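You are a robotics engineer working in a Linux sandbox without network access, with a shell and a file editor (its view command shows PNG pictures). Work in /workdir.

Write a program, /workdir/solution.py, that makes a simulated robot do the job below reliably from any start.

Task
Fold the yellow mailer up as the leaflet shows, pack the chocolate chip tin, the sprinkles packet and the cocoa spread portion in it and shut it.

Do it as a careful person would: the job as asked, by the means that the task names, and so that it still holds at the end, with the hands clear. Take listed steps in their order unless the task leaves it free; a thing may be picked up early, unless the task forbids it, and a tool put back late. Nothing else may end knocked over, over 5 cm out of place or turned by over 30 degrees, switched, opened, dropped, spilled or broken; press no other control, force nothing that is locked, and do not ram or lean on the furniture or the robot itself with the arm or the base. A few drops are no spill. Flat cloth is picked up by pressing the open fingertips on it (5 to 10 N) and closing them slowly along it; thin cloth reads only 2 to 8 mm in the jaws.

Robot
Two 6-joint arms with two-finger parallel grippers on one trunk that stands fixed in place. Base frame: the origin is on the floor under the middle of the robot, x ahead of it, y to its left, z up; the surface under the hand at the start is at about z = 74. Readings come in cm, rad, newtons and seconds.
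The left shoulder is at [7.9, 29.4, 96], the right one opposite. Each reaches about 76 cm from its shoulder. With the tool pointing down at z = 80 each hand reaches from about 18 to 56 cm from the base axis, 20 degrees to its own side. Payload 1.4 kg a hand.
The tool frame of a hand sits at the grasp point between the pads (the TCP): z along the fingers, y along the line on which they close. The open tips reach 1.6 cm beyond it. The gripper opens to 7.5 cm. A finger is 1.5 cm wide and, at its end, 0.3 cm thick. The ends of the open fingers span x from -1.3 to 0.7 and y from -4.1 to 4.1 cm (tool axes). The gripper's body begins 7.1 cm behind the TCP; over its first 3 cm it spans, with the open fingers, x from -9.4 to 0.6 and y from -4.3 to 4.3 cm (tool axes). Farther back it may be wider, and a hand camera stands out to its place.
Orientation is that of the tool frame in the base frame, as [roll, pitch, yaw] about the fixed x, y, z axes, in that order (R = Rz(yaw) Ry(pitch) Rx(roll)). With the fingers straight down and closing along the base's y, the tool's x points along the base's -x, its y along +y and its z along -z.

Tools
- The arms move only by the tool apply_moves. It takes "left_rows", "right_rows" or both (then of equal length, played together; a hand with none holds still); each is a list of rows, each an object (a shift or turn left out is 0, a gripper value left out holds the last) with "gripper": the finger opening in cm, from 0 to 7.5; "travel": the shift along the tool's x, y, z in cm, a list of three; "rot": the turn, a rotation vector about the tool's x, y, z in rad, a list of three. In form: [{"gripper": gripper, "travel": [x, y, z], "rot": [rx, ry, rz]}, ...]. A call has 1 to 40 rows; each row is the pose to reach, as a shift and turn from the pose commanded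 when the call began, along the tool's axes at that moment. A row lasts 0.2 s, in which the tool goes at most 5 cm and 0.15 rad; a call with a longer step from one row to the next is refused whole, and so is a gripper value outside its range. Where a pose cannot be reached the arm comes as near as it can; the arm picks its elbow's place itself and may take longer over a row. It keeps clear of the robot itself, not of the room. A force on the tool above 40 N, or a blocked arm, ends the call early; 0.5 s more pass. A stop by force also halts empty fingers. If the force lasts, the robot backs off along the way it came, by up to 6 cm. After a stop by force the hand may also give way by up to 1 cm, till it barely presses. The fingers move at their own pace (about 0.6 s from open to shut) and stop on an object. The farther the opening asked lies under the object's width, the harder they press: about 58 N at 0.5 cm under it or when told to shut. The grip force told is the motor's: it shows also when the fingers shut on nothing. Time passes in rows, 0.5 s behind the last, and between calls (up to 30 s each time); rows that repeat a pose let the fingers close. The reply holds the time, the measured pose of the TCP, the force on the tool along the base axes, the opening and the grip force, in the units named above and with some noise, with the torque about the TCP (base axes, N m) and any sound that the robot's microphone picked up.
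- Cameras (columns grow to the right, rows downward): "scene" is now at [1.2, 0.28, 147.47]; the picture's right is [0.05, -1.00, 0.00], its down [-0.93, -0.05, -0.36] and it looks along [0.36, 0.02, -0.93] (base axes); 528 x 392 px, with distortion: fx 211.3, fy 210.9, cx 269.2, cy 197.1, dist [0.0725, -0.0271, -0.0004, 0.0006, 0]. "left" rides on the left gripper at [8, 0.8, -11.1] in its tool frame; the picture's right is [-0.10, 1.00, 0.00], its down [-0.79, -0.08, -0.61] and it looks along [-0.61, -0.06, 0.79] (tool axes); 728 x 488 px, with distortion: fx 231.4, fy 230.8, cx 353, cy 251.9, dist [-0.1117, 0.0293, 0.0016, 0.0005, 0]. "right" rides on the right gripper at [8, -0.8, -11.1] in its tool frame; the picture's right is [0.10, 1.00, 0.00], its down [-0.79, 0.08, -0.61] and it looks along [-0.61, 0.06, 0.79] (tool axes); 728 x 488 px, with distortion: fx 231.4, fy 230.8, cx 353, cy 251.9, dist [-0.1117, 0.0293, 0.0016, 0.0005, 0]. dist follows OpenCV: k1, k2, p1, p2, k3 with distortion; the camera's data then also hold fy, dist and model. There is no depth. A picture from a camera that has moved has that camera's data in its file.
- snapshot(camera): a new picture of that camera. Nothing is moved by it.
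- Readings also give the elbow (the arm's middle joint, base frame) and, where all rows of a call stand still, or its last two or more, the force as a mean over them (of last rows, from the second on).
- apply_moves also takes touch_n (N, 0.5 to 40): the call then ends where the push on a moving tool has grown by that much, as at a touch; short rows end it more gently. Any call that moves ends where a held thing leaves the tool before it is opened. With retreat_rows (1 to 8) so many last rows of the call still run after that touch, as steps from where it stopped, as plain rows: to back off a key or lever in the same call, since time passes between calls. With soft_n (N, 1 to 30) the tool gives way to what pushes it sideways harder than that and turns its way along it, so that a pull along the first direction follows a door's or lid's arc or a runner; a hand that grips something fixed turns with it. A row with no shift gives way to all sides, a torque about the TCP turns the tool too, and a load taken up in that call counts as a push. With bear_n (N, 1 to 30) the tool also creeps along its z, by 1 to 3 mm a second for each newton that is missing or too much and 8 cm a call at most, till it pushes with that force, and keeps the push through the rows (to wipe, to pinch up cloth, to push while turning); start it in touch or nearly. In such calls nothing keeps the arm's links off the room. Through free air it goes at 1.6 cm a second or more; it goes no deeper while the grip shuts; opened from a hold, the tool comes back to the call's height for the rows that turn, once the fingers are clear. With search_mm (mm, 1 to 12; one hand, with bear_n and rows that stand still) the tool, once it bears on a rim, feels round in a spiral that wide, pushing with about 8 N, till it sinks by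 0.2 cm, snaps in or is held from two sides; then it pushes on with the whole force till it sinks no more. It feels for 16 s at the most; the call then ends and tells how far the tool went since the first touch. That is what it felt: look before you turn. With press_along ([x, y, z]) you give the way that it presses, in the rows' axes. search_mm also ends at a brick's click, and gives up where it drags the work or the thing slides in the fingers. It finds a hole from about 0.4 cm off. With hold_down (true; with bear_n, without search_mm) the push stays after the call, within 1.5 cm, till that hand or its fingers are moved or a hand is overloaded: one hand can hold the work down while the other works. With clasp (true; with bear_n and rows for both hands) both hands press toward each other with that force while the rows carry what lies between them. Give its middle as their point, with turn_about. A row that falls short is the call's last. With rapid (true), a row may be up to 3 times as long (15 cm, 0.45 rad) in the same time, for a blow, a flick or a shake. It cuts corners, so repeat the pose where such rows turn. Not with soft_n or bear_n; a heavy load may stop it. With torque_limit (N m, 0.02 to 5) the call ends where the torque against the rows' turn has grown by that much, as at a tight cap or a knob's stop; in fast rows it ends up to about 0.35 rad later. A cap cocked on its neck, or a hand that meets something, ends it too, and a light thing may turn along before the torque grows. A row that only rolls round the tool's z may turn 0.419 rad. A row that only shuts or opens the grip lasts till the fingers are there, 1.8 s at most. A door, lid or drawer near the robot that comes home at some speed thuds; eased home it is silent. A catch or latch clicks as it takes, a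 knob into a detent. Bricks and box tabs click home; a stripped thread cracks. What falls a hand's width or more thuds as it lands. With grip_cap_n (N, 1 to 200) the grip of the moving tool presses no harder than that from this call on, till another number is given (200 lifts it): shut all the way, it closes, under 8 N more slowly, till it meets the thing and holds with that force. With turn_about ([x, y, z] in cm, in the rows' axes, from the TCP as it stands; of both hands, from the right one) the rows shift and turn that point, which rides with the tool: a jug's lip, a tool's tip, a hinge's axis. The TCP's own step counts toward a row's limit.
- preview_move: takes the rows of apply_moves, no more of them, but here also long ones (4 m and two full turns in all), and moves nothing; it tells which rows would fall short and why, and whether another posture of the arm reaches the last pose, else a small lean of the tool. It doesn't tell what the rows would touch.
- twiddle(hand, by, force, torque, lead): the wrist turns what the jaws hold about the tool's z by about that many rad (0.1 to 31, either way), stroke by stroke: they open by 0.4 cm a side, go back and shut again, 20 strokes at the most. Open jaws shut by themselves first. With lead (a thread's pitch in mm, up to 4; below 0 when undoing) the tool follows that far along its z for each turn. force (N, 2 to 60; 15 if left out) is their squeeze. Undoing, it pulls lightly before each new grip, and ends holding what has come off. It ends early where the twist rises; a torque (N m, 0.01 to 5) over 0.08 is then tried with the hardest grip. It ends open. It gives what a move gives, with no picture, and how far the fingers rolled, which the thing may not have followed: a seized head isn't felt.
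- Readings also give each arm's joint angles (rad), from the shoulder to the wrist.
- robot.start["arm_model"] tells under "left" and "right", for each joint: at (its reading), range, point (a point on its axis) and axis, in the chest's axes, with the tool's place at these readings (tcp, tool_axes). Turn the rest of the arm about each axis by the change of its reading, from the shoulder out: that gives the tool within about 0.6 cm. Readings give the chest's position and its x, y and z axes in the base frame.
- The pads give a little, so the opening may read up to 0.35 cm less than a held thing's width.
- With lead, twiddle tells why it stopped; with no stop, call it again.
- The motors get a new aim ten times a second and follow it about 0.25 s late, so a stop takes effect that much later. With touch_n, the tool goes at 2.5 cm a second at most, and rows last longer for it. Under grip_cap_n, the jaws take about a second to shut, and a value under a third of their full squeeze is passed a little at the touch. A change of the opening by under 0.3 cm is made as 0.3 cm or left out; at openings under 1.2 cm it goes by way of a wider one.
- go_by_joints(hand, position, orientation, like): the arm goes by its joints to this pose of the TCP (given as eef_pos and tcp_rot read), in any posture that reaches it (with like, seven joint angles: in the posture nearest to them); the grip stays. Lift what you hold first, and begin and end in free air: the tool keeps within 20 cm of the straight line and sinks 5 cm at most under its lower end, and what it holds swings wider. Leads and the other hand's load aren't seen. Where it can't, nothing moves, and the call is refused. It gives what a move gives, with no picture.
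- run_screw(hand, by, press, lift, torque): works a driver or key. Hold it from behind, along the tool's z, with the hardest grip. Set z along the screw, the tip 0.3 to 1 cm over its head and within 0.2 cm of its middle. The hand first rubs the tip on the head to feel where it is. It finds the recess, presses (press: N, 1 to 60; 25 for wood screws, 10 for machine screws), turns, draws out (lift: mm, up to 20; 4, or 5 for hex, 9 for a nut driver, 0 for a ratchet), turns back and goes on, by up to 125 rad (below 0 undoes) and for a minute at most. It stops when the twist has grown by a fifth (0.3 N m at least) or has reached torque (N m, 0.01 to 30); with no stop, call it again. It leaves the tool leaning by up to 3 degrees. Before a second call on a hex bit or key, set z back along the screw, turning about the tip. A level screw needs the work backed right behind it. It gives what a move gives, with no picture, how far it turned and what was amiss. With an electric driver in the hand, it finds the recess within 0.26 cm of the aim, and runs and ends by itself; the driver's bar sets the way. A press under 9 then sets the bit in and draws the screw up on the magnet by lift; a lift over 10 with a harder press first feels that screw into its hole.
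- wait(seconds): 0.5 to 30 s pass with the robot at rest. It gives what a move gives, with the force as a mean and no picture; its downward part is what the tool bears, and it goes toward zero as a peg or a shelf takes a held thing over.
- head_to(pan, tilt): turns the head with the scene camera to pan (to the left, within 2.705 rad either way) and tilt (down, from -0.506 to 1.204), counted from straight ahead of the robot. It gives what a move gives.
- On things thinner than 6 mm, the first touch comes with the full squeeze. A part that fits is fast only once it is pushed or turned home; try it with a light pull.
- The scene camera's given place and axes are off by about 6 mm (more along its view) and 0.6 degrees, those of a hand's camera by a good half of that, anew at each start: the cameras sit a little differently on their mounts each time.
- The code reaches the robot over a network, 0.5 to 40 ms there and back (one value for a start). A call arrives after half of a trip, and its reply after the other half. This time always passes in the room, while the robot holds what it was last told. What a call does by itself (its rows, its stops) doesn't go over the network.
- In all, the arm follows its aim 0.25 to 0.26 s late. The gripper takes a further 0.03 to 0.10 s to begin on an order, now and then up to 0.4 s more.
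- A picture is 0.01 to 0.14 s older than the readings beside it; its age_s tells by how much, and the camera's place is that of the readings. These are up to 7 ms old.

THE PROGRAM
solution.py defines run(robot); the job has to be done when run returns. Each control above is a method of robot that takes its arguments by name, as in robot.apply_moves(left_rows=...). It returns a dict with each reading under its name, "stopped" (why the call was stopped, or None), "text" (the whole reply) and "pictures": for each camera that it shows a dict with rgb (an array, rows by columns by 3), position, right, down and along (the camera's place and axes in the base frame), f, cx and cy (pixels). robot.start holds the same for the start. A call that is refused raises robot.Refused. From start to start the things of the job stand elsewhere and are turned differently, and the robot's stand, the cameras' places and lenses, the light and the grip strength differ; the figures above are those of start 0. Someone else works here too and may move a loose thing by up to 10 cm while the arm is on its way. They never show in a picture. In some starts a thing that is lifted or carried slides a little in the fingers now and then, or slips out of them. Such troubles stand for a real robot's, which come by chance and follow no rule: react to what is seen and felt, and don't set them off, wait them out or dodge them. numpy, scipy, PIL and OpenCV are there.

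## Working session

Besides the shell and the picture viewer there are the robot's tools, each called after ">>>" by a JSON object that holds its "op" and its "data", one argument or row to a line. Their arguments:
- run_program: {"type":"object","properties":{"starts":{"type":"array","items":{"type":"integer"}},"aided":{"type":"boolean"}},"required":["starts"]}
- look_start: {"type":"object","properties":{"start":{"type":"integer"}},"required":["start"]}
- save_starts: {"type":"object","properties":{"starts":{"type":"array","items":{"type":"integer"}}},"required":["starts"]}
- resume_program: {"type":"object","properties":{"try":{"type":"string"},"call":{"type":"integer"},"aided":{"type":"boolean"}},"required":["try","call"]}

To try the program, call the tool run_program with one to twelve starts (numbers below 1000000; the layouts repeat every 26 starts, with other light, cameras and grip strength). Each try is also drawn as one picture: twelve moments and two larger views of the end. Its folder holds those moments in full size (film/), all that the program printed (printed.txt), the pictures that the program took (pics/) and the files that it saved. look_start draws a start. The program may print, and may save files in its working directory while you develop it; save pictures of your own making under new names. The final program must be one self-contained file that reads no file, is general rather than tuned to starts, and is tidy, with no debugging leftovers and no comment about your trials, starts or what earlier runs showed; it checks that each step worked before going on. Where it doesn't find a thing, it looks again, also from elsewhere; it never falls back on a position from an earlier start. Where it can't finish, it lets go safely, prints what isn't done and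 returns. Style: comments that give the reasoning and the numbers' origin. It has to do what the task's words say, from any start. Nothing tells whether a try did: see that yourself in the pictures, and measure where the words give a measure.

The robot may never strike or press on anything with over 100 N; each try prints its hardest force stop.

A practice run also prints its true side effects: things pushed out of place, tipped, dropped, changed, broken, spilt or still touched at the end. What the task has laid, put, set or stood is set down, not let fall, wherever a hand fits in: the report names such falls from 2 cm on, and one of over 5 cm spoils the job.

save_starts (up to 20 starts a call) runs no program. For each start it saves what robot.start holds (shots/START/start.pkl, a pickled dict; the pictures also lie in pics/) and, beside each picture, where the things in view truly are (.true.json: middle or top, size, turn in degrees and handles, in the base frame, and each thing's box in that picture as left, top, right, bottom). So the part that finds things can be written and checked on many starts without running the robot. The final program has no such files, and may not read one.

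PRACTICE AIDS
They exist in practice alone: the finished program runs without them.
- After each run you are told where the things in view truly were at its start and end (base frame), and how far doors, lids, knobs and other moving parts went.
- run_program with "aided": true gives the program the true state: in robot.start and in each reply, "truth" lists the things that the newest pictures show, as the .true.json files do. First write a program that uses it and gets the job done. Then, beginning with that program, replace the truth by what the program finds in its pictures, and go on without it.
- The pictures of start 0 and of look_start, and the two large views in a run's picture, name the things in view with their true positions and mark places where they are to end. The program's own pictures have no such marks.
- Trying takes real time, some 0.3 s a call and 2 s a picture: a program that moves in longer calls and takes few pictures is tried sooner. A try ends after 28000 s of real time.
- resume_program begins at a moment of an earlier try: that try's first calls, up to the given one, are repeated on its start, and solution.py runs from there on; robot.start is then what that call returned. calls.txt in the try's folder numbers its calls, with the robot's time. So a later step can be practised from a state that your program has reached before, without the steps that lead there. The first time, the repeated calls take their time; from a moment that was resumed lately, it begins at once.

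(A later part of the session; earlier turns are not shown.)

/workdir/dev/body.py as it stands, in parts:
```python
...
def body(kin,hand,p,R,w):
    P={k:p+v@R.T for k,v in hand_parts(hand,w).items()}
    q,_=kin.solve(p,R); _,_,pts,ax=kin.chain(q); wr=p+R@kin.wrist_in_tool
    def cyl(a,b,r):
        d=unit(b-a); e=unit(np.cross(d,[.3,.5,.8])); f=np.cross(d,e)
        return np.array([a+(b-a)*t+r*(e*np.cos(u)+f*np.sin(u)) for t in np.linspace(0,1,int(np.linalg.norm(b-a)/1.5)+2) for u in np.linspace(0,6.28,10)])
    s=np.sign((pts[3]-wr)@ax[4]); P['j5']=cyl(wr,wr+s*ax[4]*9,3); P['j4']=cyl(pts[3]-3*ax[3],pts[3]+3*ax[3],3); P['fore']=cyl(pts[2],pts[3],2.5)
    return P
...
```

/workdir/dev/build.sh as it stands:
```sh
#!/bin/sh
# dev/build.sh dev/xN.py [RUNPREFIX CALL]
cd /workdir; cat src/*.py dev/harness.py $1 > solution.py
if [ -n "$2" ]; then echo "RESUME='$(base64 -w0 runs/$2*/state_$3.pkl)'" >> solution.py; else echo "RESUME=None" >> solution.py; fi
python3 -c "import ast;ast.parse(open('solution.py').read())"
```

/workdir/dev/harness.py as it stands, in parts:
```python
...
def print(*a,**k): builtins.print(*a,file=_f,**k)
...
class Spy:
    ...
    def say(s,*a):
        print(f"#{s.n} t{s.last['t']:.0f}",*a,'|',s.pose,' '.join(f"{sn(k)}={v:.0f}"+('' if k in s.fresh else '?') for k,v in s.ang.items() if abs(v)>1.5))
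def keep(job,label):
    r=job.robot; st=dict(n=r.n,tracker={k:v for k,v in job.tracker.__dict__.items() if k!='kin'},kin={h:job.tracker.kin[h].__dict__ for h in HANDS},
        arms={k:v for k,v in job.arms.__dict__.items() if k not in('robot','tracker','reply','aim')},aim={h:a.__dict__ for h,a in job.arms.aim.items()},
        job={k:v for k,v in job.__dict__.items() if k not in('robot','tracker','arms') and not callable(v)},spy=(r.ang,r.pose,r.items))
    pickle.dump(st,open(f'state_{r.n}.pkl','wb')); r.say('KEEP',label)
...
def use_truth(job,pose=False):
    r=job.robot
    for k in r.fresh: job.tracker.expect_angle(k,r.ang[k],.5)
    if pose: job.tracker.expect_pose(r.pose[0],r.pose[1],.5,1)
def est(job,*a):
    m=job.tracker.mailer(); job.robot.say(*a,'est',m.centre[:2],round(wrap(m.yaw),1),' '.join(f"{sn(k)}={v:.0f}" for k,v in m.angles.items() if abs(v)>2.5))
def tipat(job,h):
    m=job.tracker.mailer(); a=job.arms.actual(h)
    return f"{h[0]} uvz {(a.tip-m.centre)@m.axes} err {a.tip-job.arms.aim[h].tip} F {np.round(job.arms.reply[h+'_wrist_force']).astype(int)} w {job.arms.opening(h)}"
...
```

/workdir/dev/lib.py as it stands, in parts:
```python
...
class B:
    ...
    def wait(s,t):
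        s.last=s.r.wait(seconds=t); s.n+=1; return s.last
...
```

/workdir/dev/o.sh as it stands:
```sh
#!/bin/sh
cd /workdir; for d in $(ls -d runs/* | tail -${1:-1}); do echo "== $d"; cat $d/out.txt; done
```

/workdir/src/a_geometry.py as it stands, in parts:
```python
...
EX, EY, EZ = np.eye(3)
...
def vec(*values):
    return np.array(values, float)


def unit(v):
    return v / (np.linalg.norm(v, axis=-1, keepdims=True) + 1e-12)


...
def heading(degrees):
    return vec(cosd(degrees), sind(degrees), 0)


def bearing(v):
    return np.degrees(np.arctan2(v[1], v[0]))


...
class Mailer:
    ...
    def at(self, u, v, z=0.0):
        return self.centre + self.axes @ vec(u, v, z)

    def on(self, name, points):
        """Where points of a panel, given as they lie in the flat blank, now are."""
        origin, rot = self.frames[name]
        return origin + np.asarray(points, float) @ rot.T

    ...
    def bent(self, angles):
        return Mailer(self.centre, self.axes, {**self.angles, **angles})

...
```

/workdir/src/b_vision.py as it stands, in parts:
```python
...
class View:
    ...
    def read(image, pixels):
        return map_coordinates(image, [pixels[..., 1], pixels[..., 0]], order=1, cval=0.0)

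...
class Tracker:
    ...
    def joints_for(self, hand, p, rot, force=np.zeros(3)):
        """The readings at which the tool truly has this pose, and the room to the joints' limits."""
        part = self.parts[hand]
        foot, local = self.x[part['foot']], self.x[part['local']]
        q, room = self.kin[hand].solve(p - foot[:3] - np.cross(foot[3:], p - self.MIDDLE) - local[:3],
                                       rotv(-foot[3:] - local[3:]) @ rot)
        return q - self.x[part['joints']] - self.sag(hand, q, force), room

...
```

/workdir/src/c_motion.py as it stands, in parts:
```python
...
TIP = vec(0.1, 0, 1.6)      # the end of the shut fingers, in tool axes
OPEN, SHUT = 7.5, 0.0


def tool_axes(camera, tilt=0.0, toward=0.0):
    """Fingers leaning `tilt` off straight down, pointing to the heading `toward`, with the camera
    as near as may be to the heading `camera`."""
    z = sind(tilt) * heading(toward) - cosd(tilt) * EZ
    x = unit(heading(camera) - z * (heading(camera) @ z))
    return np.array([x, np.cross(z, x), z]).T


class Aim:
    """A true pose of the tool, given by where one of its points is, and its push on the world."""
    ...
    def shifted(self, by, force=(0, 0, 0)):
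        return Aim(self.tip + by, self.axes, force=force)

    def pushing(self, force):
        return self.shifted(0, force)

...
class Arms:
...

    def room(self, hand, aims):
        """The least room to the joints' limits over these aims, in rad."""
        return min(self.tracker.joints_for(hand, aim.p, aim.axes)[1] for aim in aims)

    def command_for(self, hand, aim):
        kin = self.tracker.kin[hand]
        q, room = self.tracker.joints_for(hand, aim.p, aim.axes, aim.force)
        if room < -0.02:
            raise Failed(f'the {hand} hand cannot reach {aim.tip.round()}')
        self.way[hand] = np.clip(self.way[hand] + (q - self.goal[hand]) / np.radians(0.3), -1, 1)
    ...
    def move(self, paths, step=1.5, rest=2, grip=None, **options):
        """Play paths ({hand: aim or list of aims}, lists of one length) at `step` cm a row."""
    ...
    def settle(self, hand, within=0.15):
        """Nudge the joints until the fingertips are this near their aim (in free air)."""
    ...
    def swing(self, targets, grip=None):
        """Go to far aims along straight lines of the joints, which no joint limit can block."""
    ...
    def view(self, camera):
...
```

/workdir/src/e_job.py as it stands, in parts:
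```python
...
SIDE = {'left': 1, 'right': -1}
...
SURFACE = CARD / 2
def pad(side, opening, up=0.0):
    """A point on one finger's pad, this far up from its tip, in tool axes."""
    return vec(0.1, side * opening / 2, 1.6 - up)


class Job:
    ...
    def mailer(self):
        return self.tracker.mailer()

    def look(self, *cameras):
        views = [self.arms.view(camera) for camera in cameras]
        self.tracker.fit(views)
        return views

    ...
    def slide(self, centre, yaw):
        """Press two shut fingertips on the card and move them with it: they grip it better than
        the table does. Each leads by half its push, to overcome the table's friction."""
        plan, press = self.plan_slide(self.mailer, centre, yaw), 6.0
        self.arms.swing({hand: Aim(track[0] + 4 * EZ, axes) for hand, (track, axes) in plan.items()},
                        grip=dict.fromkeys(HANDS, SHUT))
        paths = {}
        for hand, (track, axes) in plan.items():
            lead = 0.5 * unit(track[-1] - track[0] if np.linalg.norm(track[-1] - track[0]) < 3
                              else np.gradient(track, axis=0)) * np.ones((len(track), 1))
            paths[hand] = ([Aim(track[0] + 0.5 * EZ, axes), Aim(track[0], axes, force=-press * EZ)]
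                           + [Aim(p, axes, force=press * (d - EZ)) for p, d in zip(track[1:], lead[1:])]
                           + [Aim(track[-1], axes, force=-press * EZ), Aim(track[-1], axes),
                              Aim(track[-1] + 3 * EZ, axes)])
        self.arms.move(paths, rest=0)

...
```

>>> {"op": "run_program", "data": {
  "starts": [24,9],
  "aided": true
}}

```text
start 24: the program ran to its end; ended at 43 s after 15 calls; force stops 0; side effects: tb box left front ear is still touched; tb box right dust is still touched; picture: runs/021_start24/film.png
truly, at the start (base frame, cm): yellow mailer middle [45.4, 12.5, 74.1], turned 69.0 degrees; chocolate chip tin middle [44.5, -27.1, 75.1], turned 114.0 degrees; yellow mailer inside top [45.0, 12.6, 74.2], turned 69.0 degrees; sprinkles packet middle [56.6, -4.1, 75.0], turned 176.0 degrees; cocoa spread portion middle [41.8, 38.6, 74.9], turned -86.0 degrees; yellow mailer back wall middle [37.4, 15.6, 74.1], turned to -0.0 degrees (shut 90.0, open 0.0); yellow mailer lid middle [29.5, 18.6, 74.1], turned to -0.0 degrees (shut 90.0, open 0.0); yellow mailer left inner wall middle [38.6, -5.2, 74.1], turned to 0.0 degrees (shut 90.0, open 0.0); yellow mailer left wall top middle [39.7, -2.3, 74.1], turned to 0.0 degrees (shut 90.0, open 0.0); yellow mailer right back ear middle [41.8, 26.5, 74.1], turned to 0.0 degrees (shut 90.0, open 0.0); yellow mailer right lid wing middle [33.3, 29.0, 74.1], turned to 0.0 degrees (shut 90.0, open 0.0); yellow mailer left outer wall middle [40.9, 0.7, 74.1], turned to -0.0 degrees (shut 90.0, open 0.0); yellow mailer left back ear middle [33.3, 4.5, 74.1], turned to 0.0 degrees (shut 90.0, open 0.0); yellow mailer tuck flap middle [21.8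, 21.6, 74.1], turned to -0.0 degrees (shut 90.0, open 0.0); yellow mailer left lid wing middle [25.4, 8.4, 74.1], turned to 0.0 degrees (shut 90.0, open 0.0); yellow mailer right outer wall middle [49.9, 24.2, 74.1], turned to -0.0 degrees (shut 90.0, open 0.0)
truly, at the end (base frame, cm): yellow mailer middle [48.9, 6.4, 74.1], turned 81.0 degrees; chocolate chip tin middle [44.5, -27.1, 75.1], turned 114.0 degrees; yellow mailer inside top [48.5, 6.5, 74.2], turned 81.0 degrees; sprinkles packet middle [60.5, -6.1, 75.0], turned 164.0 degrees; yellow mailer right lid wing middle [33.6, 20.0, 74.1], turned to -0.0 degrees (shut 90.0, open 0.0); yellow mailer left front ear middle [55.3, -6.6, 74.1], turned to -0.0 degrees (shut 90.0, open 0.0); yellow mailer left outer wall middle [46.9, -6.0, 74.1], turned to 0.0 degrees (shut 90.0, open 0.0); yellow mailer left wall top middle [46.4, -9.2, 74.1], turned to 0.0 degrees (shut 90.0, open 0.0); yellow mailer left inner wall middle [45.9, -12.3, 74.1], turned to 0.0 degrees (shut 90.0, open 0.0); yellow mailer right back ear middle [42.4, 19.4, 74.1], turned to 0.0 degrees (shut 90.0, open 0.0); yellow mailer lid middle [32.0, 9.2, 74.1], turned to 0.0 degrees (shut 90.0, open 0.0); yellow mailer tuck flap middle [23.9, 10.5, 74.1], turned to 0.0 degrees (shut 90.0, open 0.0); yellow mailer front wall middle [57.3, 5.1, 74.1], turned to 0.0 degrees (shut 90.0, open 0.0); yellow mailer back wall middle [40.4, 7.8, 74.1], turned to -0.0 degrees (shut 90.0, open 0.0); yellow mailer left back ear middle [38.7, -3.9, 74.1], turned to 0.0 degrees (shut 90.0, open 0.0); yellow mailer right outer wall middle [50.9, 18.9, 74.1], turned to 0.0 degrees (shut 90.0, open 0.0)
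truly, parts that move: yellow mailer back wall turns from 90 (shut) to 0 (open) degrees: -0 at the start, -0 to -0 on the way, -0 at the end; yellow mailer lid turns from 90 (shut) to 0 (open) degrees: -0 at the start, -0 to -0 on the way, 0 at the end; yellow mailer left inner wall turns from 90 (shut) to 0 (open) degrees: 0 at the start, 0 to 0 on the way, 0 at the end; yellow mailer left wall top turns from 90 (shut) to 0 (open) degrees: 0 at the start, 0 to 0 on the way, 0 at the end; yellow mailer right back ear turns from 90 (shut) to 0 (open) degrees: 0 at the start, 0 to 0 on the way, 0 at the end; yellow mailer right lid wing turns from 90 (shut) to 0 (open) degrees: 0 at the start, 0 to 0 on the way, -0 at the end; yellow mailer left outer wall turns from 90 (shut) to 0 (open) degrees: -0 at the start, -0 to -0 on the way, 0 at the end; yellow mailer left back ear turns from 90 (shut) to 0 (open) degrees: 0 at the start, 0 to 0 on the way, 0 at the end

start 9: the program ran to its end; ended at 94 s after 33 calls; force stops 0; side effects: none; picture: runs/021_start9/film.png
truly, at the start (base frame, cm): yellow mailer middle [53.5, 5.2, 74.1], turned 39.0 degrees; chocolate chip tin middle [64.8, -13.2, 75.1], turned 2.0 degrees; yellow mailer inside top [53.2, 5.5, 74.2], turned 39.0 degrees; sprinkles packet middle [47.8, -22.1, 75.0], turned -26.0 degrees; cocoa spread portion middle [61.6, 29.9, 74.9], turned -148.0 degrees; yellow mailer left lid wing middle [34.0, 11.6, 74.1], turned to 0.0 degrees (shut 90.0, open 0.0); yellow mailer lid middle [42.6, 18.4, 74.1], turned to -0.0 degrees (shut 90.0, open 0.0); yellow mailer tuck flap middle [37.5, 24.8, 74.1], turned to 0.0 degrees (shut 90.0, open 0.0); yellow mailer left inner wall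 middle [38.7, -6.8, 74.1], turned to -0.0 degrees (shut 90.0, open 0.0); yellow mailer back wall middle [48.0, 11.9, 74.1], turned to -0.0 degrees (shut 90.0, open 0.0); yellow mailer left wall top middle [41.2, -4.8, 74.1], turned to -0.0 degrees (shut 90.0, open 0.0); yellow mailer left back ear middle [39.0, 4.2, 74.1], turned to 0.0 degrees (shut 90.0, open 0.0); yellow mailer left front ear middle [49.6, -8.8, 74.1], turned to -0.0 degrees (shut 90.0, open 0.0); yellow mailer left outer wall middle [43.7, -2.8, 74.1], turned to -0.0 degrees (shut 90.0, open 0.0); yellow mailer right lid wing middle [51.1, 25.5, 74.1], turned to 0.0 degrees (shut 90.0, open 0.0); yellow mailer right back ear middle [57.3, 19.2, 74.1], turned to 0.0 degrees (shut 90.0, open 0.0)
truly, at the end (base frame, cm): yellow mailer middle [53.7, 0.3, 74.1], turned 90.0 degrees; chocolate chip tin middle [68.0, -15.4, 75.1], turned 4.0 degrees; yellow mailer inside top [53.3, 0.4, 74.2], turned 90.0 degrees; sprinkles packet middle [51.7, -25.9, 75.0], turned -69.0 degrees; cocoa spread portion middle [61.6, 29.9, 74.9], turned -148.0 degrees; yellow mailer left lid wing middle [36.5, -10.6, 74.1], turned to 0.0 degrees (shut 90.0, open 0.0); yellow mailer left inner wall middle [53.7, -18.7, 74.1], turned to -0.0 degrees (shut 90.0, open 0.0); yellow mailer right lid wing middle [36.5, 11.4, 74.1], turned to 0.0 degrees (shut 90.0, open 0.0); yellow mailer left back ear middle [45.3, -11.4, 74.1], turned to 0.1 degrees (shut 90.0, open 0.0); yellow mailer right inner wall middle [53.8, 19.4, 74.1], turned to 0.0 degrees (shut 90.0, open 0.0); yellow mailer right back ear middle [45.3, 12.2, 74.1], turned to 0.0 degrees (shut 90.0, open 0.0); yellow mailer left wall top middle [53.7, -15.5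, 74.1], turned to 0.1 degrees (shut 90.0, open 0.0); yellow mailer right wall top middle [53.8, 16.2, 74.1], turned to 0.0 degrees (shut 90.0, open 0.0); yellow mailer left outer wall middle [53.7, -12.2, 74.1], turned to -0.0 degrees (shut 90.0, open 0.0); yellow mailer right outer wall middle [53.8, 12.9, 74.1], turned to -0.0 degrees (shut 90.0, open 0.0); yellow mailer lid middle [36.7, 0.4, 74.1], turned to 0.0 degrees (shut 90.0, open 0.0)
truly, parts that move: yellow mailer left lid wing turns from 90 (shut) to 0 (open) degrees: 0 at the start, 0 to 0 on the way, 0 at the end; yellow mailer lid turns from 90 (shut) to 0 (open) degrees: -0 at the start, -0 to 0.1 on the way, 0 at the end; yellow mailer tuck flap turns from 90 (shut) to 0 (open) degrees: 0 at the start, 0 to 0 on the way, 0 at the end; yellow mailer left inner wall turns from 90 (shut) to 0 (open) degrees: -0 at the start, -0 to -0 on the way, -0 at the end; yellow mailer back wall turns from 90 (shut) to 0 (open) degrees: -0 at the start, -0.2 to -0 on the way, -0 at the end; yellow mailer left wall top turns from 90 (shut) to 0 (open) degrees: -0 at the start, -0 to 0.1 on the way, 0.1 at the end; yellow mailer left back ear turns from 90 (shut) to 0 (open) degrees: 0 at the start, 0 to 0.1 on the way, 0.1 at the end; yellow mailer left front ear turns from 90 (shut) to 0 (open) degrees: -0 at the start, -0 to 0.1 on the way, 0.1 at the end
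```

```bash
cd /workdir; sh dev/o.sh 2
```

```text
== runs/021_start24
#13 t35 cal edge 24.999999999999964 est [45.42 12.23] 68.6  | ([45.4, 12.5, 74.1], 69.0, 0) 
   ! 15 None ["left hand out of reach, approached as far as the arm can: row 15 (row 15: the arm would meet the robot's body; short by 1.3 cm and 0.017 rad)"]
Traceback (most recent call last):
  File "solution.py", line 906, in run
    try: trial(job)
         ~~~~~^^^^^
  File "solution.py", line 916, in trial
    job.bring_blank(vec(x,0,0),90,(.7,3)); keep(job,'O2')
    ~~~~~~~~~~~~~~~^^^^^^^^^^^^^^^^^^^^^^
  File "solution.py", line 849, in bring_blank
    self.slide(centre, yaw)
    ~~~~~~~~~~^^^^^^^^^^^^^
  File "solution.py", line 834, in slide
    self.arms.move(paths, rest=0)
    ~~~~~~~~~~~~~~^^^^^^^^^^^^^^^
  File "solution.py", line 661, in move
    self.play(rows, grip or {}, options)
    ~~~~~~~~~^^^^^^^^^^^^^^^^^^^^^^^^^^^
  File "solution.py", line 695, in play
    raise Failed(self.reply['stopped'] or 'an arm fell short of its path')
<run_path>.Failed: an arm fell short of its path

#15 t42 end | ([48.9, 6.4, 74.1], 81.0, 0) 
== runs/021_start9
#13 t36 cal edge 39.79999999999991 est [53.15  5.2 ] 39.6  | ([53.5, 5.2, 74.1], 39.0, 0) 
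#17 t48 est [56.11 -3.99] 39.4  | ([56.2, -4.1, 74.1], 39.0, 0) 
#21 t59 est [57.48  0.91] 81.0  | ([57.6, 0.8, 74.1], 80.0, 0) 
#25 t70 est [54.12  0.67] 89.7  | ([54.2, 0.5, 74.1], 89.0, 0) 
#29 t82 est [53.99  0.7 ] 90.5  | ([54.0, 0.5, 74.1], 90.0, 0) 
#33 t94 est [53.7   0.56] 90.3  | ([53.7, 0.3, 74.1], 90.0, 0) 
#33 t94 KEEP O2 | ([53.7, 0.3, 74.1], 90.0, 0) 
#33 t94 end | ([53.7, 0.3, 74.1], 90.0, 0) 
```

```bash
cd /workdir; python3 - <<'E'
import re
s=open('src/c_motion.py').read()
s=s.replace('''    def room(self, hand, aims):
        """The least room to the joints' limits over these aims, in rad."""
        return min(self.tracker.joints_for(hand, aim.p, aim.axes)[1] for aim in aims)
''','''    def room(self, hand, aims):
        """The least room to the joints' limits over these aims, in rad; none where the hand would
        come near the plate that the arms stand on (x up to 16.3, z from 80 to 86)."""
        for aim in aims:
            x, _, z = (aim.p + BULGES @ aim.axes.T).T
            if ((x < 19.5) & (z < 89)).any():
                return -1.0
        return min(self.tracker.joints_for(hand, aim.p, aim.axes)[1] for aim in aims)
''')
s=s.replace('''OPEN, SHUT = 7.5, 0.0
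''','''OPEN, SHUT = 7.5, 0.0
# The hand's outermost points, in tool axes: its camera and the corners of its body.
BULGES = np.array([(9, 0, -12.3)] + [(x, y, -8) for x in (0, -9) for y in (-4, 4)])
''')
open('src/c_motion.py','w').write(s)
s=open('src/e_job.py').read()
s=s.replace('''            lead = 0.5 * unit(track[-1] - track[0] if np.linalg.norm(track[-1] - track[0]) < 3
                              else np.gradient(track, axis=0)) * np.ones((len(track), 1))
''','''            way = unit(np.gradient(track, axis=0))
            lead, track = 0.5 * way, np.r_[track[:1], track[1:] + 0.5 * way[1:]]
''')
s+='''
    # ------------------------------------------------------------ folding
    def hold_down(self, hand, u, v, press=12.0):
        """Pin the card with the shut fingers, the hand leaning out of the other one's way."""
        aim = Aim(self.mailer.at(u, v, SURFACE), tool_axes(180, 30, -35 * SIDE[hand]))
        self.arms.swing({hand: aim.shifted(4 * EZ)}, grip={hand: SHUT})
        self.arms.move({hand: [aim.shifted(0.5 * EZ), aim.pushing(-press * EZ)]}, step=1)

    def let_go(self, hand, up=5.0):
        aim = self.arms.aim[hand]
        self.arms.move({hand: [aim.pushing((0, 0, 0)), aim.shifted(up * EZ)]}, rest=0)
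'''
open('src/e_job.py','w').write(s)
E
cat > dev/x5.py <<'E'
def trial(job):
    A,T,r=job.arms,job.tracker,job.robot
    job.hold_down('left',18.5,1.5); print(tipat(job,'left'))
    h='right'; m=job.mailer; fwd=bearing(-m.axes[:,1]); u=2
    R=tool_axes(fwd-90,20,fwd); near=-np.sign(R[:,1]@heading(fwd)); pt=pad(near,OPEN,1.0)
    E=lambda a:m.bent({'back':a,'lid':.7*a,'flap':.2*a})
    e=m.on('flap',vec(u,28.08,0))
    A.swing({h:Aim(e+vec(-1,0,7),R,pt)},grip={h:OPEN}); job.look(h); m=job.mailer; e=m.on('flap',vec(u,28.08,0)); est(job)
    A.move({h:[Aim(e+vec(-.8,0,2),R,pt),Aim(e+vec(-.8,0,0),R,pt)]},step=1); A.settle(h); job.look(h); m=job.mailer; e=m.on('flap',vec(u,28.08,0)); est(job,e); print(tipat(job,h))
    for a0,a1 in((0,4),(4,12),(12,24),(24,42)):
        path=[]
        for a in np.linspace(a0,a1,5):
            b=E(a); e=b.on('flap',vec(u,28.08,0)); d=b.frames['flap'][1][:,1]
            path.append(Aim(e-.7*d,R,pt))
        A.move({h:path},step=.8); A.view('scene'); r.say(a1); print(tipat(job,h))
    A.move({h:[A.aim[h].shifted(vec(0,0,4))]}); A.view('scene'); keep(job,'lifted')
E
sh dev/build.sh dev/x5.py 021_start9 33
```

```text
(no output)
```

>>> {"op": "resume_program", "data": {
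  "try": "runs/021_start9",
  "call": 33,
  "aided": true
}}

```text
start 9: the program ran to its end; ended at 121 s after 16 calls; force stops 0; side effects: tb box flap is still touched; tb box right inner is still touched; picture: runs/022_start9/film.png
truly, at the start (base frame, cm): yellow mailer middle [53.5, 5.2, 74.1], turned 39.0 degrees; chocolate chip tin middle [64.8, -13.2, 75.1], turned 2.0 degrees; yellow mailer inside top [53.2, 5.5, 74.2], turned 39.0 degrees; sprinkles packet middle [47.8, -22.1, 75.0], turned -26.0 degrees; cocoa spread portion middle [61.6, 29.9, 74.9], turned -148.0 degrees; yellow mailer left lid wing middle [34.0, 11.6, 74.1], turned to 0.0 degrees (shut 90.0, open 0.0); yellow mailer lid middle [42.6, 18.4, 74.1], turned to -0.0 degrees (shut 90.0, open 0.0); yellow mailer tuck flap middle [37.5, 24.8, 74.1], turned to 0.0 degrees (shut 90.0, open 0.0); yellow mailer left inner wall middle [38.7, -6.8, 74.1], turned to -0.0 degrees (shut 90.0, open 0.0); yellow mailer back wall middle [48.0, 11.9, 74.1], turned to -0.0 degrees (shut 90.0, open 0.0); yellow mailer left wall top middle [41.2, -4.8, 74.1], turned to -0.0 degrees (shut 90.0, open 0.0); yellow mailer left back ear middle [39.0, 4.2, 74.1], turned to 0.0 degrees (shut 90.0, open 0.0); yellow mailer left front ear middle [49.6, -8.8, 74.1], turned to -0.0 degrees (shut 90.0, open 0.0); yellow mailer left outer wall middle [43.7, -2.8, 74.1], turned to -0.0 degrees (shut 90.0, open 0.0); yellow mailer right lid wing middle [51.1, 25.5, 74.1], turned to 0.0 degrees (shut 90.0, open 0.0); yellow mailer right back ear middle [57.3, 19.2, 74.1], turned to 0.0 degrees (shut 90.0, open 0.0)
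truly, at the end (base frame, cm): yellow mailer middle [53.8, 0.4, 74.1], turned 90.0 degrees; chocolate chip tin middle [68.0, -15.4, 75.1], turned 4.0 degrees; yellow mailer inside top [53.4, 0.4, 74.2], turned 90.0 degrees; sprinkles packet middle [51.7, -25.9, 75.0], turned -69.0 degrees; cocoa spread portion middle [61.6, 29.9, 74.9], turned -148.0 degrees; yellow mailer right inner wall middle [53.8, 19.4, 74.1], turned to 0.2 degrees (shut 90.0, open 0.0); yellow mailer right wall top middle [53.8, 16.2, 74.1], turned to -0.2 degrees (shut 90.0, open 0.0); yellow mailer tuck flap middle [39.2, 0.4, 91.5], turned to 4.4 degrees (shut 90.0, open 0.0); yellow mailer right outer wall middle [53.8, 13.0, 74.1], turned to 0.0 degrees (shut 90.0, open 0.0); yellow mailer right back ear middle [46.5, 12.2, 76.4], turned to -0.0 degrees (shut 90.0, open 0.0); yellow mailer lid middle [42.3, 0.4, 83.9], turned to 12.8 degrees (shut 90.0, open 0.0); yellow mailer right lid wing middle [42.3, 11.4, 84.1], turned to 0.0 degrees (shut 90.0, open 0.0); yellow mailer right front ear middle [62.2, 12.2, 74.1], turned to 1.1 degrees (shut 90.0, open 0.0); yellow mailer left lid wing middle [42.3, -10.6, 84.1], turned to 0.0 degrees (shut 90.0, open 0.0); yellow mailer back wall middle [46.4, 0.4, 76.5], turned to 53.2 degrees (shut 90.0, open 0.0); yellow mailer front wall middle [62.3, 0.3, 74.1], turned to 0.1 degrees (shut 90.0, open 0.0)
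truly, parts that move: yellow mailer left lid wing turns from 90 (shut) to 0 (open) degrees: 0 at the start, 0 to 0 on the way, 0 at the end; yellow mailer lid turns from 90 (shut) to 0 (open) degrees: -0 at the start, -0 to 14.7 on the way, 12.8 at the end; yellow mailer tuck flap turns from 90 (shut) to 0 (open) degrees: 0 at the start, 0 to 5 on the way, 4.4 at the end; yellow mailer left inner wall turns from 90 (shut) to 0 (open) degrees: -0 at the start, -0 to -0 on the way, -0 at the end; yellow mailer back wall turns from 90 (shut) to 0 (open) degrees: -0 at the start, -0.2 to 53.2 on the way, 53.2 at the end; yellow mailer left wall top turns from 90 (shut) to 0 (open) degrees: -0 at the start, -0 to 0.1 on the way, 0.1 at the end; yellow mailer left back ear turns from 90 (shut) to 0 (open) degrees: 0 at the start, 0 to 0.1 on the way, 0.1 at the end; yellow mailer left front ear turns from 90 (shut) to 0 (open) degrees: -0 at the start, -0 to 0.1 on the way, 0.1 at the end
```

```bash
cd /workdir; sh dev/o.sh; cat dev/mont.py
```

```text
== runs/022_start9
l uvz [18.48  2.3  -0.33] err [-0.8  -0.02 -0.41] F [ 0  1 14] w 0.0
#37 t104 est [53.67  0.48] 90.3  | ([53.7, 0.4, 74.1], 90.0, 0) 
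#41 t109 [25.61  2.39 74.1 ] est [53.7  0.5] 90.2  | ([53.7, 0.4, 74.1], 90.0, 0) 
r uvz [ 1.95 25.12  0.38] err [-0.08 -0.03  0.01] F [1 0 0] w 7.49
#43 t111 4 | ([53.8, 0.4, 74.1], 90.0, 0) lid=2 back=3
r uvz [ 2.   23.67  2.55] err [-0.29 -0.   -0.15] F [ 0  0 -1] w 7.49
#45 t114 12 | ([53.8, 0.4, 74.1], 90.0, 0) lid=8 flap=2 back=10
r uvz [ 1.85 22.82  6.97] err [-0.5  -0.16 -0.31] F [ 0  0 -2] w 7.49
#47 t117 24 | ([53.8, 0.4, 74.3], 90.0, 1) lid=15 flap=5 back=23
r uvz [ 1.89 19.6  13.42] err [-0.71 -0.12  0.03] F [-2 -2 -1] w 7.49
#49 t122 42 | ([53.8, 0.4, 74.1], 90.0, 0) lid=13 flap=4 back=53
r uvz [ 1.83 10.98 19.3 ] err [-0.44 -0.18 -0.19] F [-4 -3 -2] w 7.49
Traceback (most recent call last):
  File "solution.py", line 924, in run
    try: trial(job)
         ~~~~~^^^^^
  File "solution.py", line 942, in trial
    A.move({h:[A.aim[h].shifted(vec(0,0,4))]}); A.view('scene'); keep(job,'lifted')
    ~~~~~~^^^^^^^^^^^^^^^^^^^^^^^^^^^^^^^^^^^^
  File "solution.py", line 663, in move
    rows[hand] += [self.command_for(hand, self.aim[hand].toward(aim, (i + 1) / count))
                   ~~~~~~~~~~~~~~~~^^^^^^^^^^^^^^^^^^^^^^^^^^^^^^^^^^^^^^^^^^^^^^^^^^^
  File "solution.py", line 644, in command_for
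    raise Failed(f'the {hand} hand cannot reach {aim.tip.round()}')
<run_path>.Failed: the right hand cannot reach [43.  2. 98.]

#49 t122 end | ([53.8, 0.4, 74.1], 90.0, 0) lid=13 flap=4 back=53
import sys,glob
from PIL import Image
def mont(files,out='v/a.png',cols=2,scale=1.0,rot=True):
    ims=[]
    for f in files:
        im=Image.open(f).convert('RGB')
        if rot and ('left' in f or 'right' in f): im=im.rotate(180)
        if 'scene' in f: im=im.crop((120,60,420,261)).resize((728,488),Image.LANCZOS)
        ims.append(im.resize((int(728*scale),int(488*scale)),Image.LANCZOS))
    w,h=ims[0].size
    W=Image.new('RGB',(w*cols,h*((len(ims)+cols-1)//cols)))
    for i,im in enumerate(ims): W.paste(im,((i%cols)*w,(i//cols)*h))
    W.save(out)
if __name__=='__main__':
    run=sorted(glob.glob(f'runs/{sys.argv[1]}*'))[0] if sys.argv[1]!='-' else sorted(glob.glob('runs/*'))[-1]
    cols=int(sys.argv[2]); sc=float(sys.argv[3])
    al=[f for f in sorted(glob.glob(run+'/pics/*.png')) if '/000_' not in f]
    fs=[al[int(i)] for i in sys.argv[4:]] if len(sys.argv)>4 else al
    print([f.split('/')[-1] for f in fs]); mont(fs,cols=cols,scale=sc)
```

```bash
cd /workdir
cat > dev/x5.py <<'E'
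def trial(job):
    A,T,r=job.arms,job.tracker,job.robot
    job.hold_down('left',18.5,1.5)
    h='right'; m=job.mailer; fwd=bearing(-m.axes[:,1]); u=2
    R=tool_axes(fwd-90,20,fwd); near=-np.sign(R[:,1]@heading(fwd)); pt=pad(near,OPEN,1.0)
    E=lambda a:m.bent({'back':a,'lid':min(.7*a,14),'flap':min(.2*a,4.5)})
    e=m.on('flap',vec(u,28.08,0))
    A.swing({h:Aim(e+vec(-1,0,7),R,pt)},grip={h:OPEN})
    A.move({h:[Aim(e+vec(-.8,0,2),R,pt),Aim(e+vec(-.8,0,0),R,pt)]},step=1); A.settle(h); job.look(h); m=job.mailer
    path=[]
    for a in (0,2,4,8,12,18,24,32,40,50,60):
        b=E(a); e=b.on('flap',vec(u,28.08,0)); d=b.frames['flap'][1][:,1]
        path.append(Aim(e-.7*d,tool_axes(fwd-90,20+a/3,fwd),pt))
    A.move({h:path},step=1.2); A.view('scene'); r.say('top')
    A.move({h:[path[-1].shifted(vec(-5,0,1)),path[-1].shifted(vec(-12,0,-2))]}); A.view('scene'); r.say('released'); use_truth(job); m=job.mailer
    R=tool_axes(fwd-90,50,fwd); a0=m.angles['back']
    def tip(s,a):
        b=m.bent({'back':a,'lid':12*np.clip((s-11.6)/8,0,1)*np.clip((a-a0)/15,0,1),'flap':0}); n='flap' if s>22.57 else 'lid' if s>11.6 else 'back'
        return b.on(n,vec(u,s,-.25))
    p=tip(26,a0-8)
    A.move({h:[Aim(p+vec(-4,0,3),R),Aim(p+vec(-3,0,0),R)]},grip={h:SHUT}); keep(job,'under'); 
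    for seg in(((26,a0-8),(26,a0+10),(26,50),(25,60)),((22,68),(18,75),(14,85)),((13,100),(13,115),(13,130)),((13,145),(13,160),(13,168))):
        A.move({h:[Aim(tip(s,a),R) for s,a in seg]},step=1.2); A.view('scene'); r.say(seg[-1]); print(tipat(job,h))
    keep(job,'over')
    A.move({h:A.aim[h].pushing(-3*EZ)}); A.view('scene'); r.say('pressed')
    A.move({h:[Aim(tip(13,a),R) for a in(150,130,110,90,75)]},step=2); A.view('scene'); keep(job,'released')
E
sh dev/build.sh dev/x5.py 021_start9 33
```

```text
(no output)
```

>>> {"op": "resume_program", "data": {
  "try": "runs/021_start9",
  "call": 33,
  "aided": true
}}

```text
start 9: the program ran to its end; ended at 121 s after 12 calls; force stops 0; side effects: tb box right inner is still touched; picture: runs/023_start9/film.png
truly, at the start (base frame, cm): yellow mailer middle [53.5, 5.2, 74.1], turned 39.0 degrees; chocolate chip tin middle [64.8, -13.2, 75.1], turned 2.0 degrees; yellow mailer inside top [53.2, 5.5, 74.2], turned 39.0 degrees; sprinkles packet middle [47.8, -22.1, 75.0], turned -26.0 degrees; cocoa spread portion middle [61.6, 29.9, 74.9], turned -148.0 degrees; yellow mailer left lid wing middle [34.0, 11.6, 74.1], turned to 0.0 degrees (shut 90.0, open 0.0); yellow mailer lid middle [42.6, 18.4, 74.1], turned to -0.0 degrees (shut 90.0, open 0.0); yellow mailer tuck flap middle [37.5, 24.8, 74.1], turned to 0.0 degrees (shut 90.0, open 0.0); yellow mailer left inner wall middle [38.7, -6.8, 74.1], turned to -0.0 degrees (shut 90.0, open 0.0); yellow mailer back wall middle [48.0, 11.9, 74.1], turned to -0.0 degrees (shut 90.0, open 0.0); yellow mailer left wall top middle [41.2, -4.8, 74.1], turned to -0.0 degrees (shut 90.0, open 0.0); yellow mailer left back ear middle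 [39.0, 4.2, 74.1], turned to 0.0 degrees (shut 90.0, open 0.0); yellow mailer left front ear middle [49.6, -8.8, 74.1], turned to -0.0 degrees (shut 90.0, open 0.0); yellow mailer left outer wall middle [43.7, -2.8, 74.1], turned to -0.0 degrees (shut 90.0, open 0.0); yellow mailer right lid wing middle [51.1, 25.5, 74.1], turned to 0.0 degrees (shut 90.0, open 0.0); yellow mailer right back ear middle [57.3, 19.2, 74.1], turned to 0.0 degrees (shut 90.0, open 0.0)
truly, at the end (base frame, cm): yellow mailer middle [53.8, 0.4, 74.1], turned 90.0 degrees; chocolate chip tin middle [68.0, -15.4, 75.1], turned 4.0 degrees; yellow mailer inside top [53.4, 0.4, 74.2], turned 90.0 degrees; sprinkles packet middle [51.7, -25.9, 75.0], turned -69.0 degrees; yellow mailer right inner wall middle [53.8, 19.4, 74.1], turned to 0.3 degrees (shut 90.0, open 0.0); yellow mailer right wall top middle [53.8, 16.2, 74.1], turned to -0.2 degrees (shut 90.0, open 0.0); yellow mailer right outer wall middle [53.8, 13.0, 74.1], turned to -0.1 degrees (shut 90.0, open 0.0); yellow mailer tuck flap middle [29.3, 0.3, 79.6], turned to 1.2 degrees (shut 90.0, open 0.0); yellow mailer right back ear middle [45.5, 12.2, 74.9], turned to -0.0 degrees (shut 90.0, open 0.0); yellow mailer right front ear middle [62.2, 12.2, 74.1], turned to 0.5 degrees (shut 90.0, open 0.0); yellow mailer lid middle [37.2, 0.3, 77.3], turned to -1.1 degrees (shut 90.0, open 0.0); yellow mailer right lid wing middle [37.0, 11.4, 77.4], turned to 0.0 degrees (shut 90.0, open 0.0); yellow mailer left lid wing middle [37.0, -10.6, 77.3], turned to 0.0 degrees (shut 90.0, open 0.0); yellow mailer back wall middle [45.3, 0.4, 75.0], turned to 16.7 degrees (shut 90.0, open 0.0); yellow mailer front wall middle [62.4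, 0.4, 74.1], turned to 0.1 degrees (shut 90.0, open 0.0); yellow mailer left back ear middle [45.5, -11.5, 74.9], turned to 0.1 degrees (shut 90.0, open 0.0)
truly, parts that move: yellow mailer left lid wing turns from 90 (shut) to 0 (open) degrees: 0 at the start, 0 to 0 on the way, 0 at the end; yellow mailer lid turns from 90 (shut) to 0 (open) degrees: -0 at the start, -1.1 to 11.6 on the way, -1.1 at the end; yellow mailer tuck flap turns from 90 (shut) to 0 (open) degrees: 0 at the start, 0 to 3.6 on the way, 1.2 at the end; yellow mailer left inner wall turns from 90 (shut) to 0 (open) degrees: -0 at the start, -0 to -0 on the way, -0 at the end; yellow mailer back wall turns from 90 (shut) to 0 (open) degrees: -0 at the start, -0 to 61.5 on the way, 16.7 at the end; yellow mailer left wall top turns from 90 (shut) to 0 (open) degrees: -0 at the start, -0 to 0.1 on the way, 0.1 at the end; yellow mailer left back ear turns from 90 (shut) to 0 (open) degrees: 0 at the start, 0 to 0.1 on the way, 0.1 at the end; yellow mailer left front ear turns from 90 (shut) to 0 (open) degrees: -0 at the start, -0 to -0 on the way, -0 at the end
```

```bash
cd /workdir; sh dev/o.sh; python3 dev/mont.py - 3 .6 1 2 3 4 5 8
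```

```text
== runs/023_start9
#42 t116 top | ([53.8, 0.4, 74.2], 90.0, 0) lid=12 flap=4 back=62
#44 t119 released | ([53.8, 0.4, 74.1], 90.0, 0) back=17
   ! 45 None ["right hand out of reach, approached as far as the arm can: row 8 (row 8: the arm would meet the robot's body; short by 1.6 cm and 0.017 rad)"]
Traceback (most recent call last):
  File "solution.py", line 924, in run
    try: trial(job)
         ~~~~~^^^^^
  File "solution.py", line 947, in trial
    A.move({h:[Aim(p+vec(-4,0,3),R),Aim(p+vec(-3,0,0),R)]},grip={h:SHUT}); keep(job,'under');
    ~~~~~~^^^^^^^^^^^^^^^^^^^^^^^^^^^^^^^^^^^^^^^^^^^^^^^^^^^^^^^^^^^^^^^
  File "solution.py", line 668, in move
    self.play(rows, grip or {}, options)
    ~~~~~~~~~^^^^^^^^^^^^^^^^^^^^^^^^^^^
  File "solution.py", line 702, in play
    raise Failed(self.reply['stopped'] or 'an arm fell short of its path')
<run_path>.Failed: an arm fell short of its path

#45 t122 end | ([53.8, 0.4, 74.1], 90.0, 0) back=17Traceback (most recent call last):
  File "/workdir/dev/mont.py", line 18, in <module>
    fs=[al[int(i)] for i in sys.argv[4:]] if len(sys.argv)>4 else al
        ~~^^^^^^^^
IndexError: list index out of range
```

View /workdir/v/a.png

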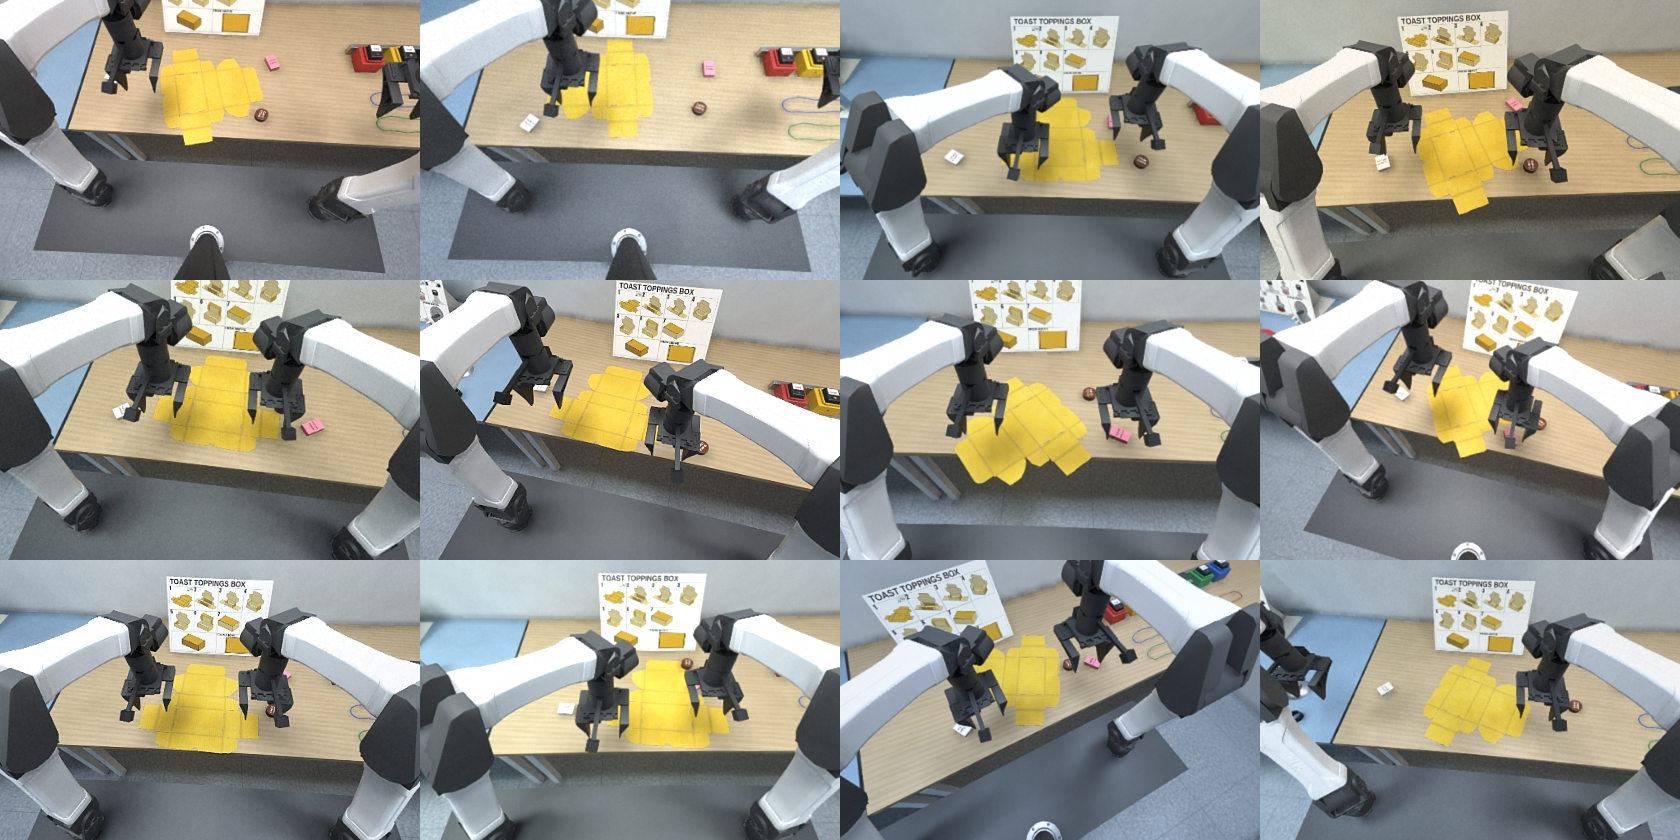

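```bash
cd /workdir; cat > dev/x5.py <<'E'
def trial(job):
    A,T,r=job.arms,job.tracker,job.robot
    job.hold_down('left',18.5,1.5)
    h='right'; m=job.mailer; fwd=bearing(-m.axes[:,1]); u=1
    R=tool_axes(fwd-90,20,fwd); near=-np.sign(R[:,1]@heading(fwd)); pt=pad(near,OPEN,1.0)
    e=m.on('flap',vec(u,28.08,0))
    A.swing({h:Aim(e+vec(-1,0,7),R,pt)},grip={h:OPEN})
    A.move({h:[Aim(e+vec(-.8,0,2),R,pt),Aim(e+vec(-.8,0,0),R,pt)]},step=1); A.settle(h); job.look(h); m=job.mailer
    def aim(a,s,tilt,up):
        k=np.clip((s-11.6)/10,0,1)
        b=m.bent({'back':a,'lid':min(.7*a,13)*k,'flap':min(.2*a,4)*(s>24)}); n='flap' if s>22.57 else 'lid' if s>11.6 else 'back'
        return Aim(b.on(n,vec(u,s,0)),tool_axes(fwd-90,tilt,fwd),pad(near,OPEN,up))
    for seg in([(a,27.4,20+a/3,1) for a in (0,2,4,8,12,18,24,32,40,50,60)],[(75,26,48,0),(90,25.5,56,0),(105,25,62,0),(118,24.5,65,0)],[(125,20,65,0),(135,14,60,0)],[(150,10.5,50,0),(165,10.5,40,0),(172,10.5,35,0)]):
        path=[aim(*x) for x in seg]; print('room',A.room(h,path))
        A.move({h:path},step=1.2); A.view('scene'); r.say(seg[-1]); print(tipat(job,h))
    A.move({h:A.aim[h].pushing(-4*EZ)}); A.view('scene'); keep(job,'pressed')
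    A.move({h:[aim(150,10.5,40,0),aim(120,10.5,40,0),aim(120,10.5,40,0).shifted(vec(-14,0,4))]},step=2); A.view('scene'); r.say('released')
    r.wait(seconds=10); A.view('scene'); keep(job,'released')
E
sh dev/build.sh dev/x5.py 021_start9 33
```

```text
(no output)
```

>>> {"op": "resume_program", "data": {
  "try": "runs/021_start9",
  "call": 33,
  "aided": true
}}

```text
start 9: the program ran to its end; ended at 142 s after 23 calls; force stops 0; side effects: tb box right inner is still touched; picture: runs/024_start9/film.png
truly, at the start (base frame, cm): yellow mailer middle [53.5, 5.2, 74.1], turned 39.0 degrees; chocolate chip tin middle [64.8, -13.2, 75.1], turned 2.0 degrees; yellow mailer inside top [53.2, 5.5, 74.2], turned 39.0 degrees; sprinkles packet middle [47.8, -22.1, 75.0], turned -26.0 degrees; cocoa spread portion middle [61.6, 29.9, 74.9], turned -148.0 degrees; yellow mailer left lid wing middle [34.0, 11.6, 74.1], turned to 0.0 degrees (shut 90.0, open 0.0); yellow mailer lid middle [42.6, 18.4, 74.1], turned to -0.0 degrees (shut 90.0, open 0.0); yellow mailer tuck flap middle [37.5, 24.8, 74.1], turned to 0.0 degrees (shut 90.0, open 0.0); yellow mailer left inner wall middle [38.7, -6.8, 74.1], turned to -0.0 degrees (shut 90.0, open 0.0); yellow mailer back wall middle [48.0, 11.9, 74.1], turned to -0.0 degrees (shut 90.0, open 0.0); yellow mailer left wall top middle [41.2, -4.8, 74.1], turned to -0.0 degrees (shut 90.0, open 0.0); yellow mailer left back ear middle [39.0, 4.2, 74.1], turned to 0.0 degrees (shut 90.0, open 0.0); yellow mailer left front ear middle [49.6, -8.8, 74.1], turned to -0.0 degrees (shut 90.0, open 0.0); yellow mailer left outer wall middle [43.7, -2.8, 74.1], turned to -0.0 degrees (shut 90.0,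 open 0.0); yellow mailer right lid wing middle [51.1, 25.5, 74.1], turned to 0.0 degrees (shut 90.0, open 0.0); yellow mailer right back ear middle [57.3, 19.2, 74.1], turned to 0.0 degrees (shut 90.0, open 0.0)
truly, at the end (base frame, cm): yellow mailer middle [53.7, 0.3, 74.1], turned 90.0 degrees; chocolate chip tin middle [68.0, -15.4, 75.1], turned 4.0 degrees; yellow mailer inside top [53.3, 0.3, 74.2], turned 90.0 degrees; sprinkles packet middle [51.7, -25.9, 75.0], turned -69.0 degrees; yellow mailer right inner wall middle [53.8, 19.4, 74.1], turned to 0.2 degrees (shut 90.0, open 0.0); yellow mailer right wall top middle [53.8, 16.2, 74.1], turned to -0.2 degrees (shut 90.0, open 0.0); yellow mailer right outer wall middle [53.8, 12.9, 74.1], turned to -0.0 degrees (shut 90.0, open 0.0); yellow mailer right back ear middle [47.5, 12.1, 76.9], turned to -8.7 degrees (shut 90.0, open 0.0); yellow mailer lid middle [46.8, 0.4, 85.5], turned to 1.2 degrees (shut 90.0, open 0.0); yellow mailer tuck flap middle [46.1, 0.4, 93.7], turned to 1.1 degrees (shut 90.0, open 0.0); yellow mailer right lid wing middle [46.9, 11.4, 85.7], turned to 0.0 degrees (shut 90.0, open 0.0); yellow mailer back wall middle [47.8, 0.4, 77.1], turned to 83.0 degrees (shut 90.0, open 0.0); yellow mailer right front ear middle [62.2, 12.1, 74.1], turned to 0.9 degrees (shut 90.0, open 0.0); yellow mailer left lid wing middle [46.8, -10.6, 85.7], turned to 0.0 degrees (shut 90.0, open 0.0); yellow mailer left back ear middle [47.4, -11.4, 76.9], turned to -8.7 degrees (shut 90.0, open 0.0); yellow mailer front wall middle [62.3, 0.3, 74.1], turned to 0.1 degrees (shut 90.0, open 0.0)
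truly, parts that move: yellow mailer left lid wing turns from 90 (shut) to 0 (open) degrees: 0 at the start, 0 to 0 on the way, 0 at the end; yellow mailer lid turns from 90 (shut) to 0 (open) degrees: -0 at the start, -0 to 11.9 on the way, 1.2 at the end; yellow mailer tuck flap turns from 90 (shut) to 0 (open) degrees: 0 at the start, 0 to 3.7 on the way, 1.1 at the end; yellow mailer left inner wall turns from 90 (shut) to 0 (open) degrees: -0 at the start, -0 to -0 on the way, -0 at the end; yellow mailer back wall turns from 90 (shut) to 0 (open) degrees: -0 at the start, -0 to 152 on the way, 83 at the end; yellow mailer left wall top turns from 90 (shut) to 0 (open) degrees: -0 at the start, -0 to 0.1 on the way, 0.1 at the end; yellow mailer left back ear turns from 90 (shut) to 0 (open) degrees: 0 at the start, -8.7 to 0.1 on the way, -8.7 at the end; yellow mailer left front ear turns from 90 (shut) to 0 (open) degrees: -0 at the start, -0 to -0 on the way, -0 at the end
```

```bash
cd /workdir; sh dev/o.sh; rm -f v/a.png; python3 dev/mont.py - 3 .55 1 2 3 4 5 -1
```

```text
== runs/024_start9
room 0.7162230332633668
#44 t118 (60, 27.4, 40.0, 1) | ([53.8, 0.4, 74.1], 90.0, 0) lid=12 flap=4 back=60
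r uvz [ 0.72  9.68 21.62] err [-0.3  -0.29 -0.42] F [-3 -2  0] w 7.49
room 0.858127899541326
#46 t122 (118, 24.5, 65, 0) | ([53.8, 0.4, 74.1], 90.0, 0) lid=9 flap=2 back=123
r uvz [ 0.8  -7.46 18.37] err [ 0.1  -0.2   0.03] F [-4 -4  0] w 7.49
room 0.8469971740164755
#48 t125 (135, 14, 60, 0) | ([53.8, 0.4, 74.1], 90.0, 0) lid=5 back=138
r uvz [ 1.24 -2.68  9.86] err [0.37 0.24 0.77] F [1 0 2] w 7.49
room 0.6744825154243174
#50 t127 (172, 10.5, 35, 0) | ([53.8, 0.4, 74.1], 90.0, 0) lid=8 back=149 be+=-14
r uvz [ 1.25 -3.52  6.76] err [1.2  0.24 3.93] F [-8 -6  9] w 7.49
#52 t129 KEEP pressed | ([53.8, 0.4, 74.1], 90.0, 0) lid=9 back=152 be+=-23
#54 t132 released | ([53.7, 0.3, 74.1], 90.0, 0) back=83 be-=-9 be+=-9
#56 t142 KEEP released | ([53.7, 0.3, 74.1], 90.0, 0) back=83 be-=-9 be+=-9
#56 t142 end | ([53.7, 0.3, 74.1], 90.0, 0) back=83 be-=-9 be+=-9
['059_right.png', '062_scene.png', '064_scene.png', '066_scene.png', '068_scene.png', '075_scene.png']
```

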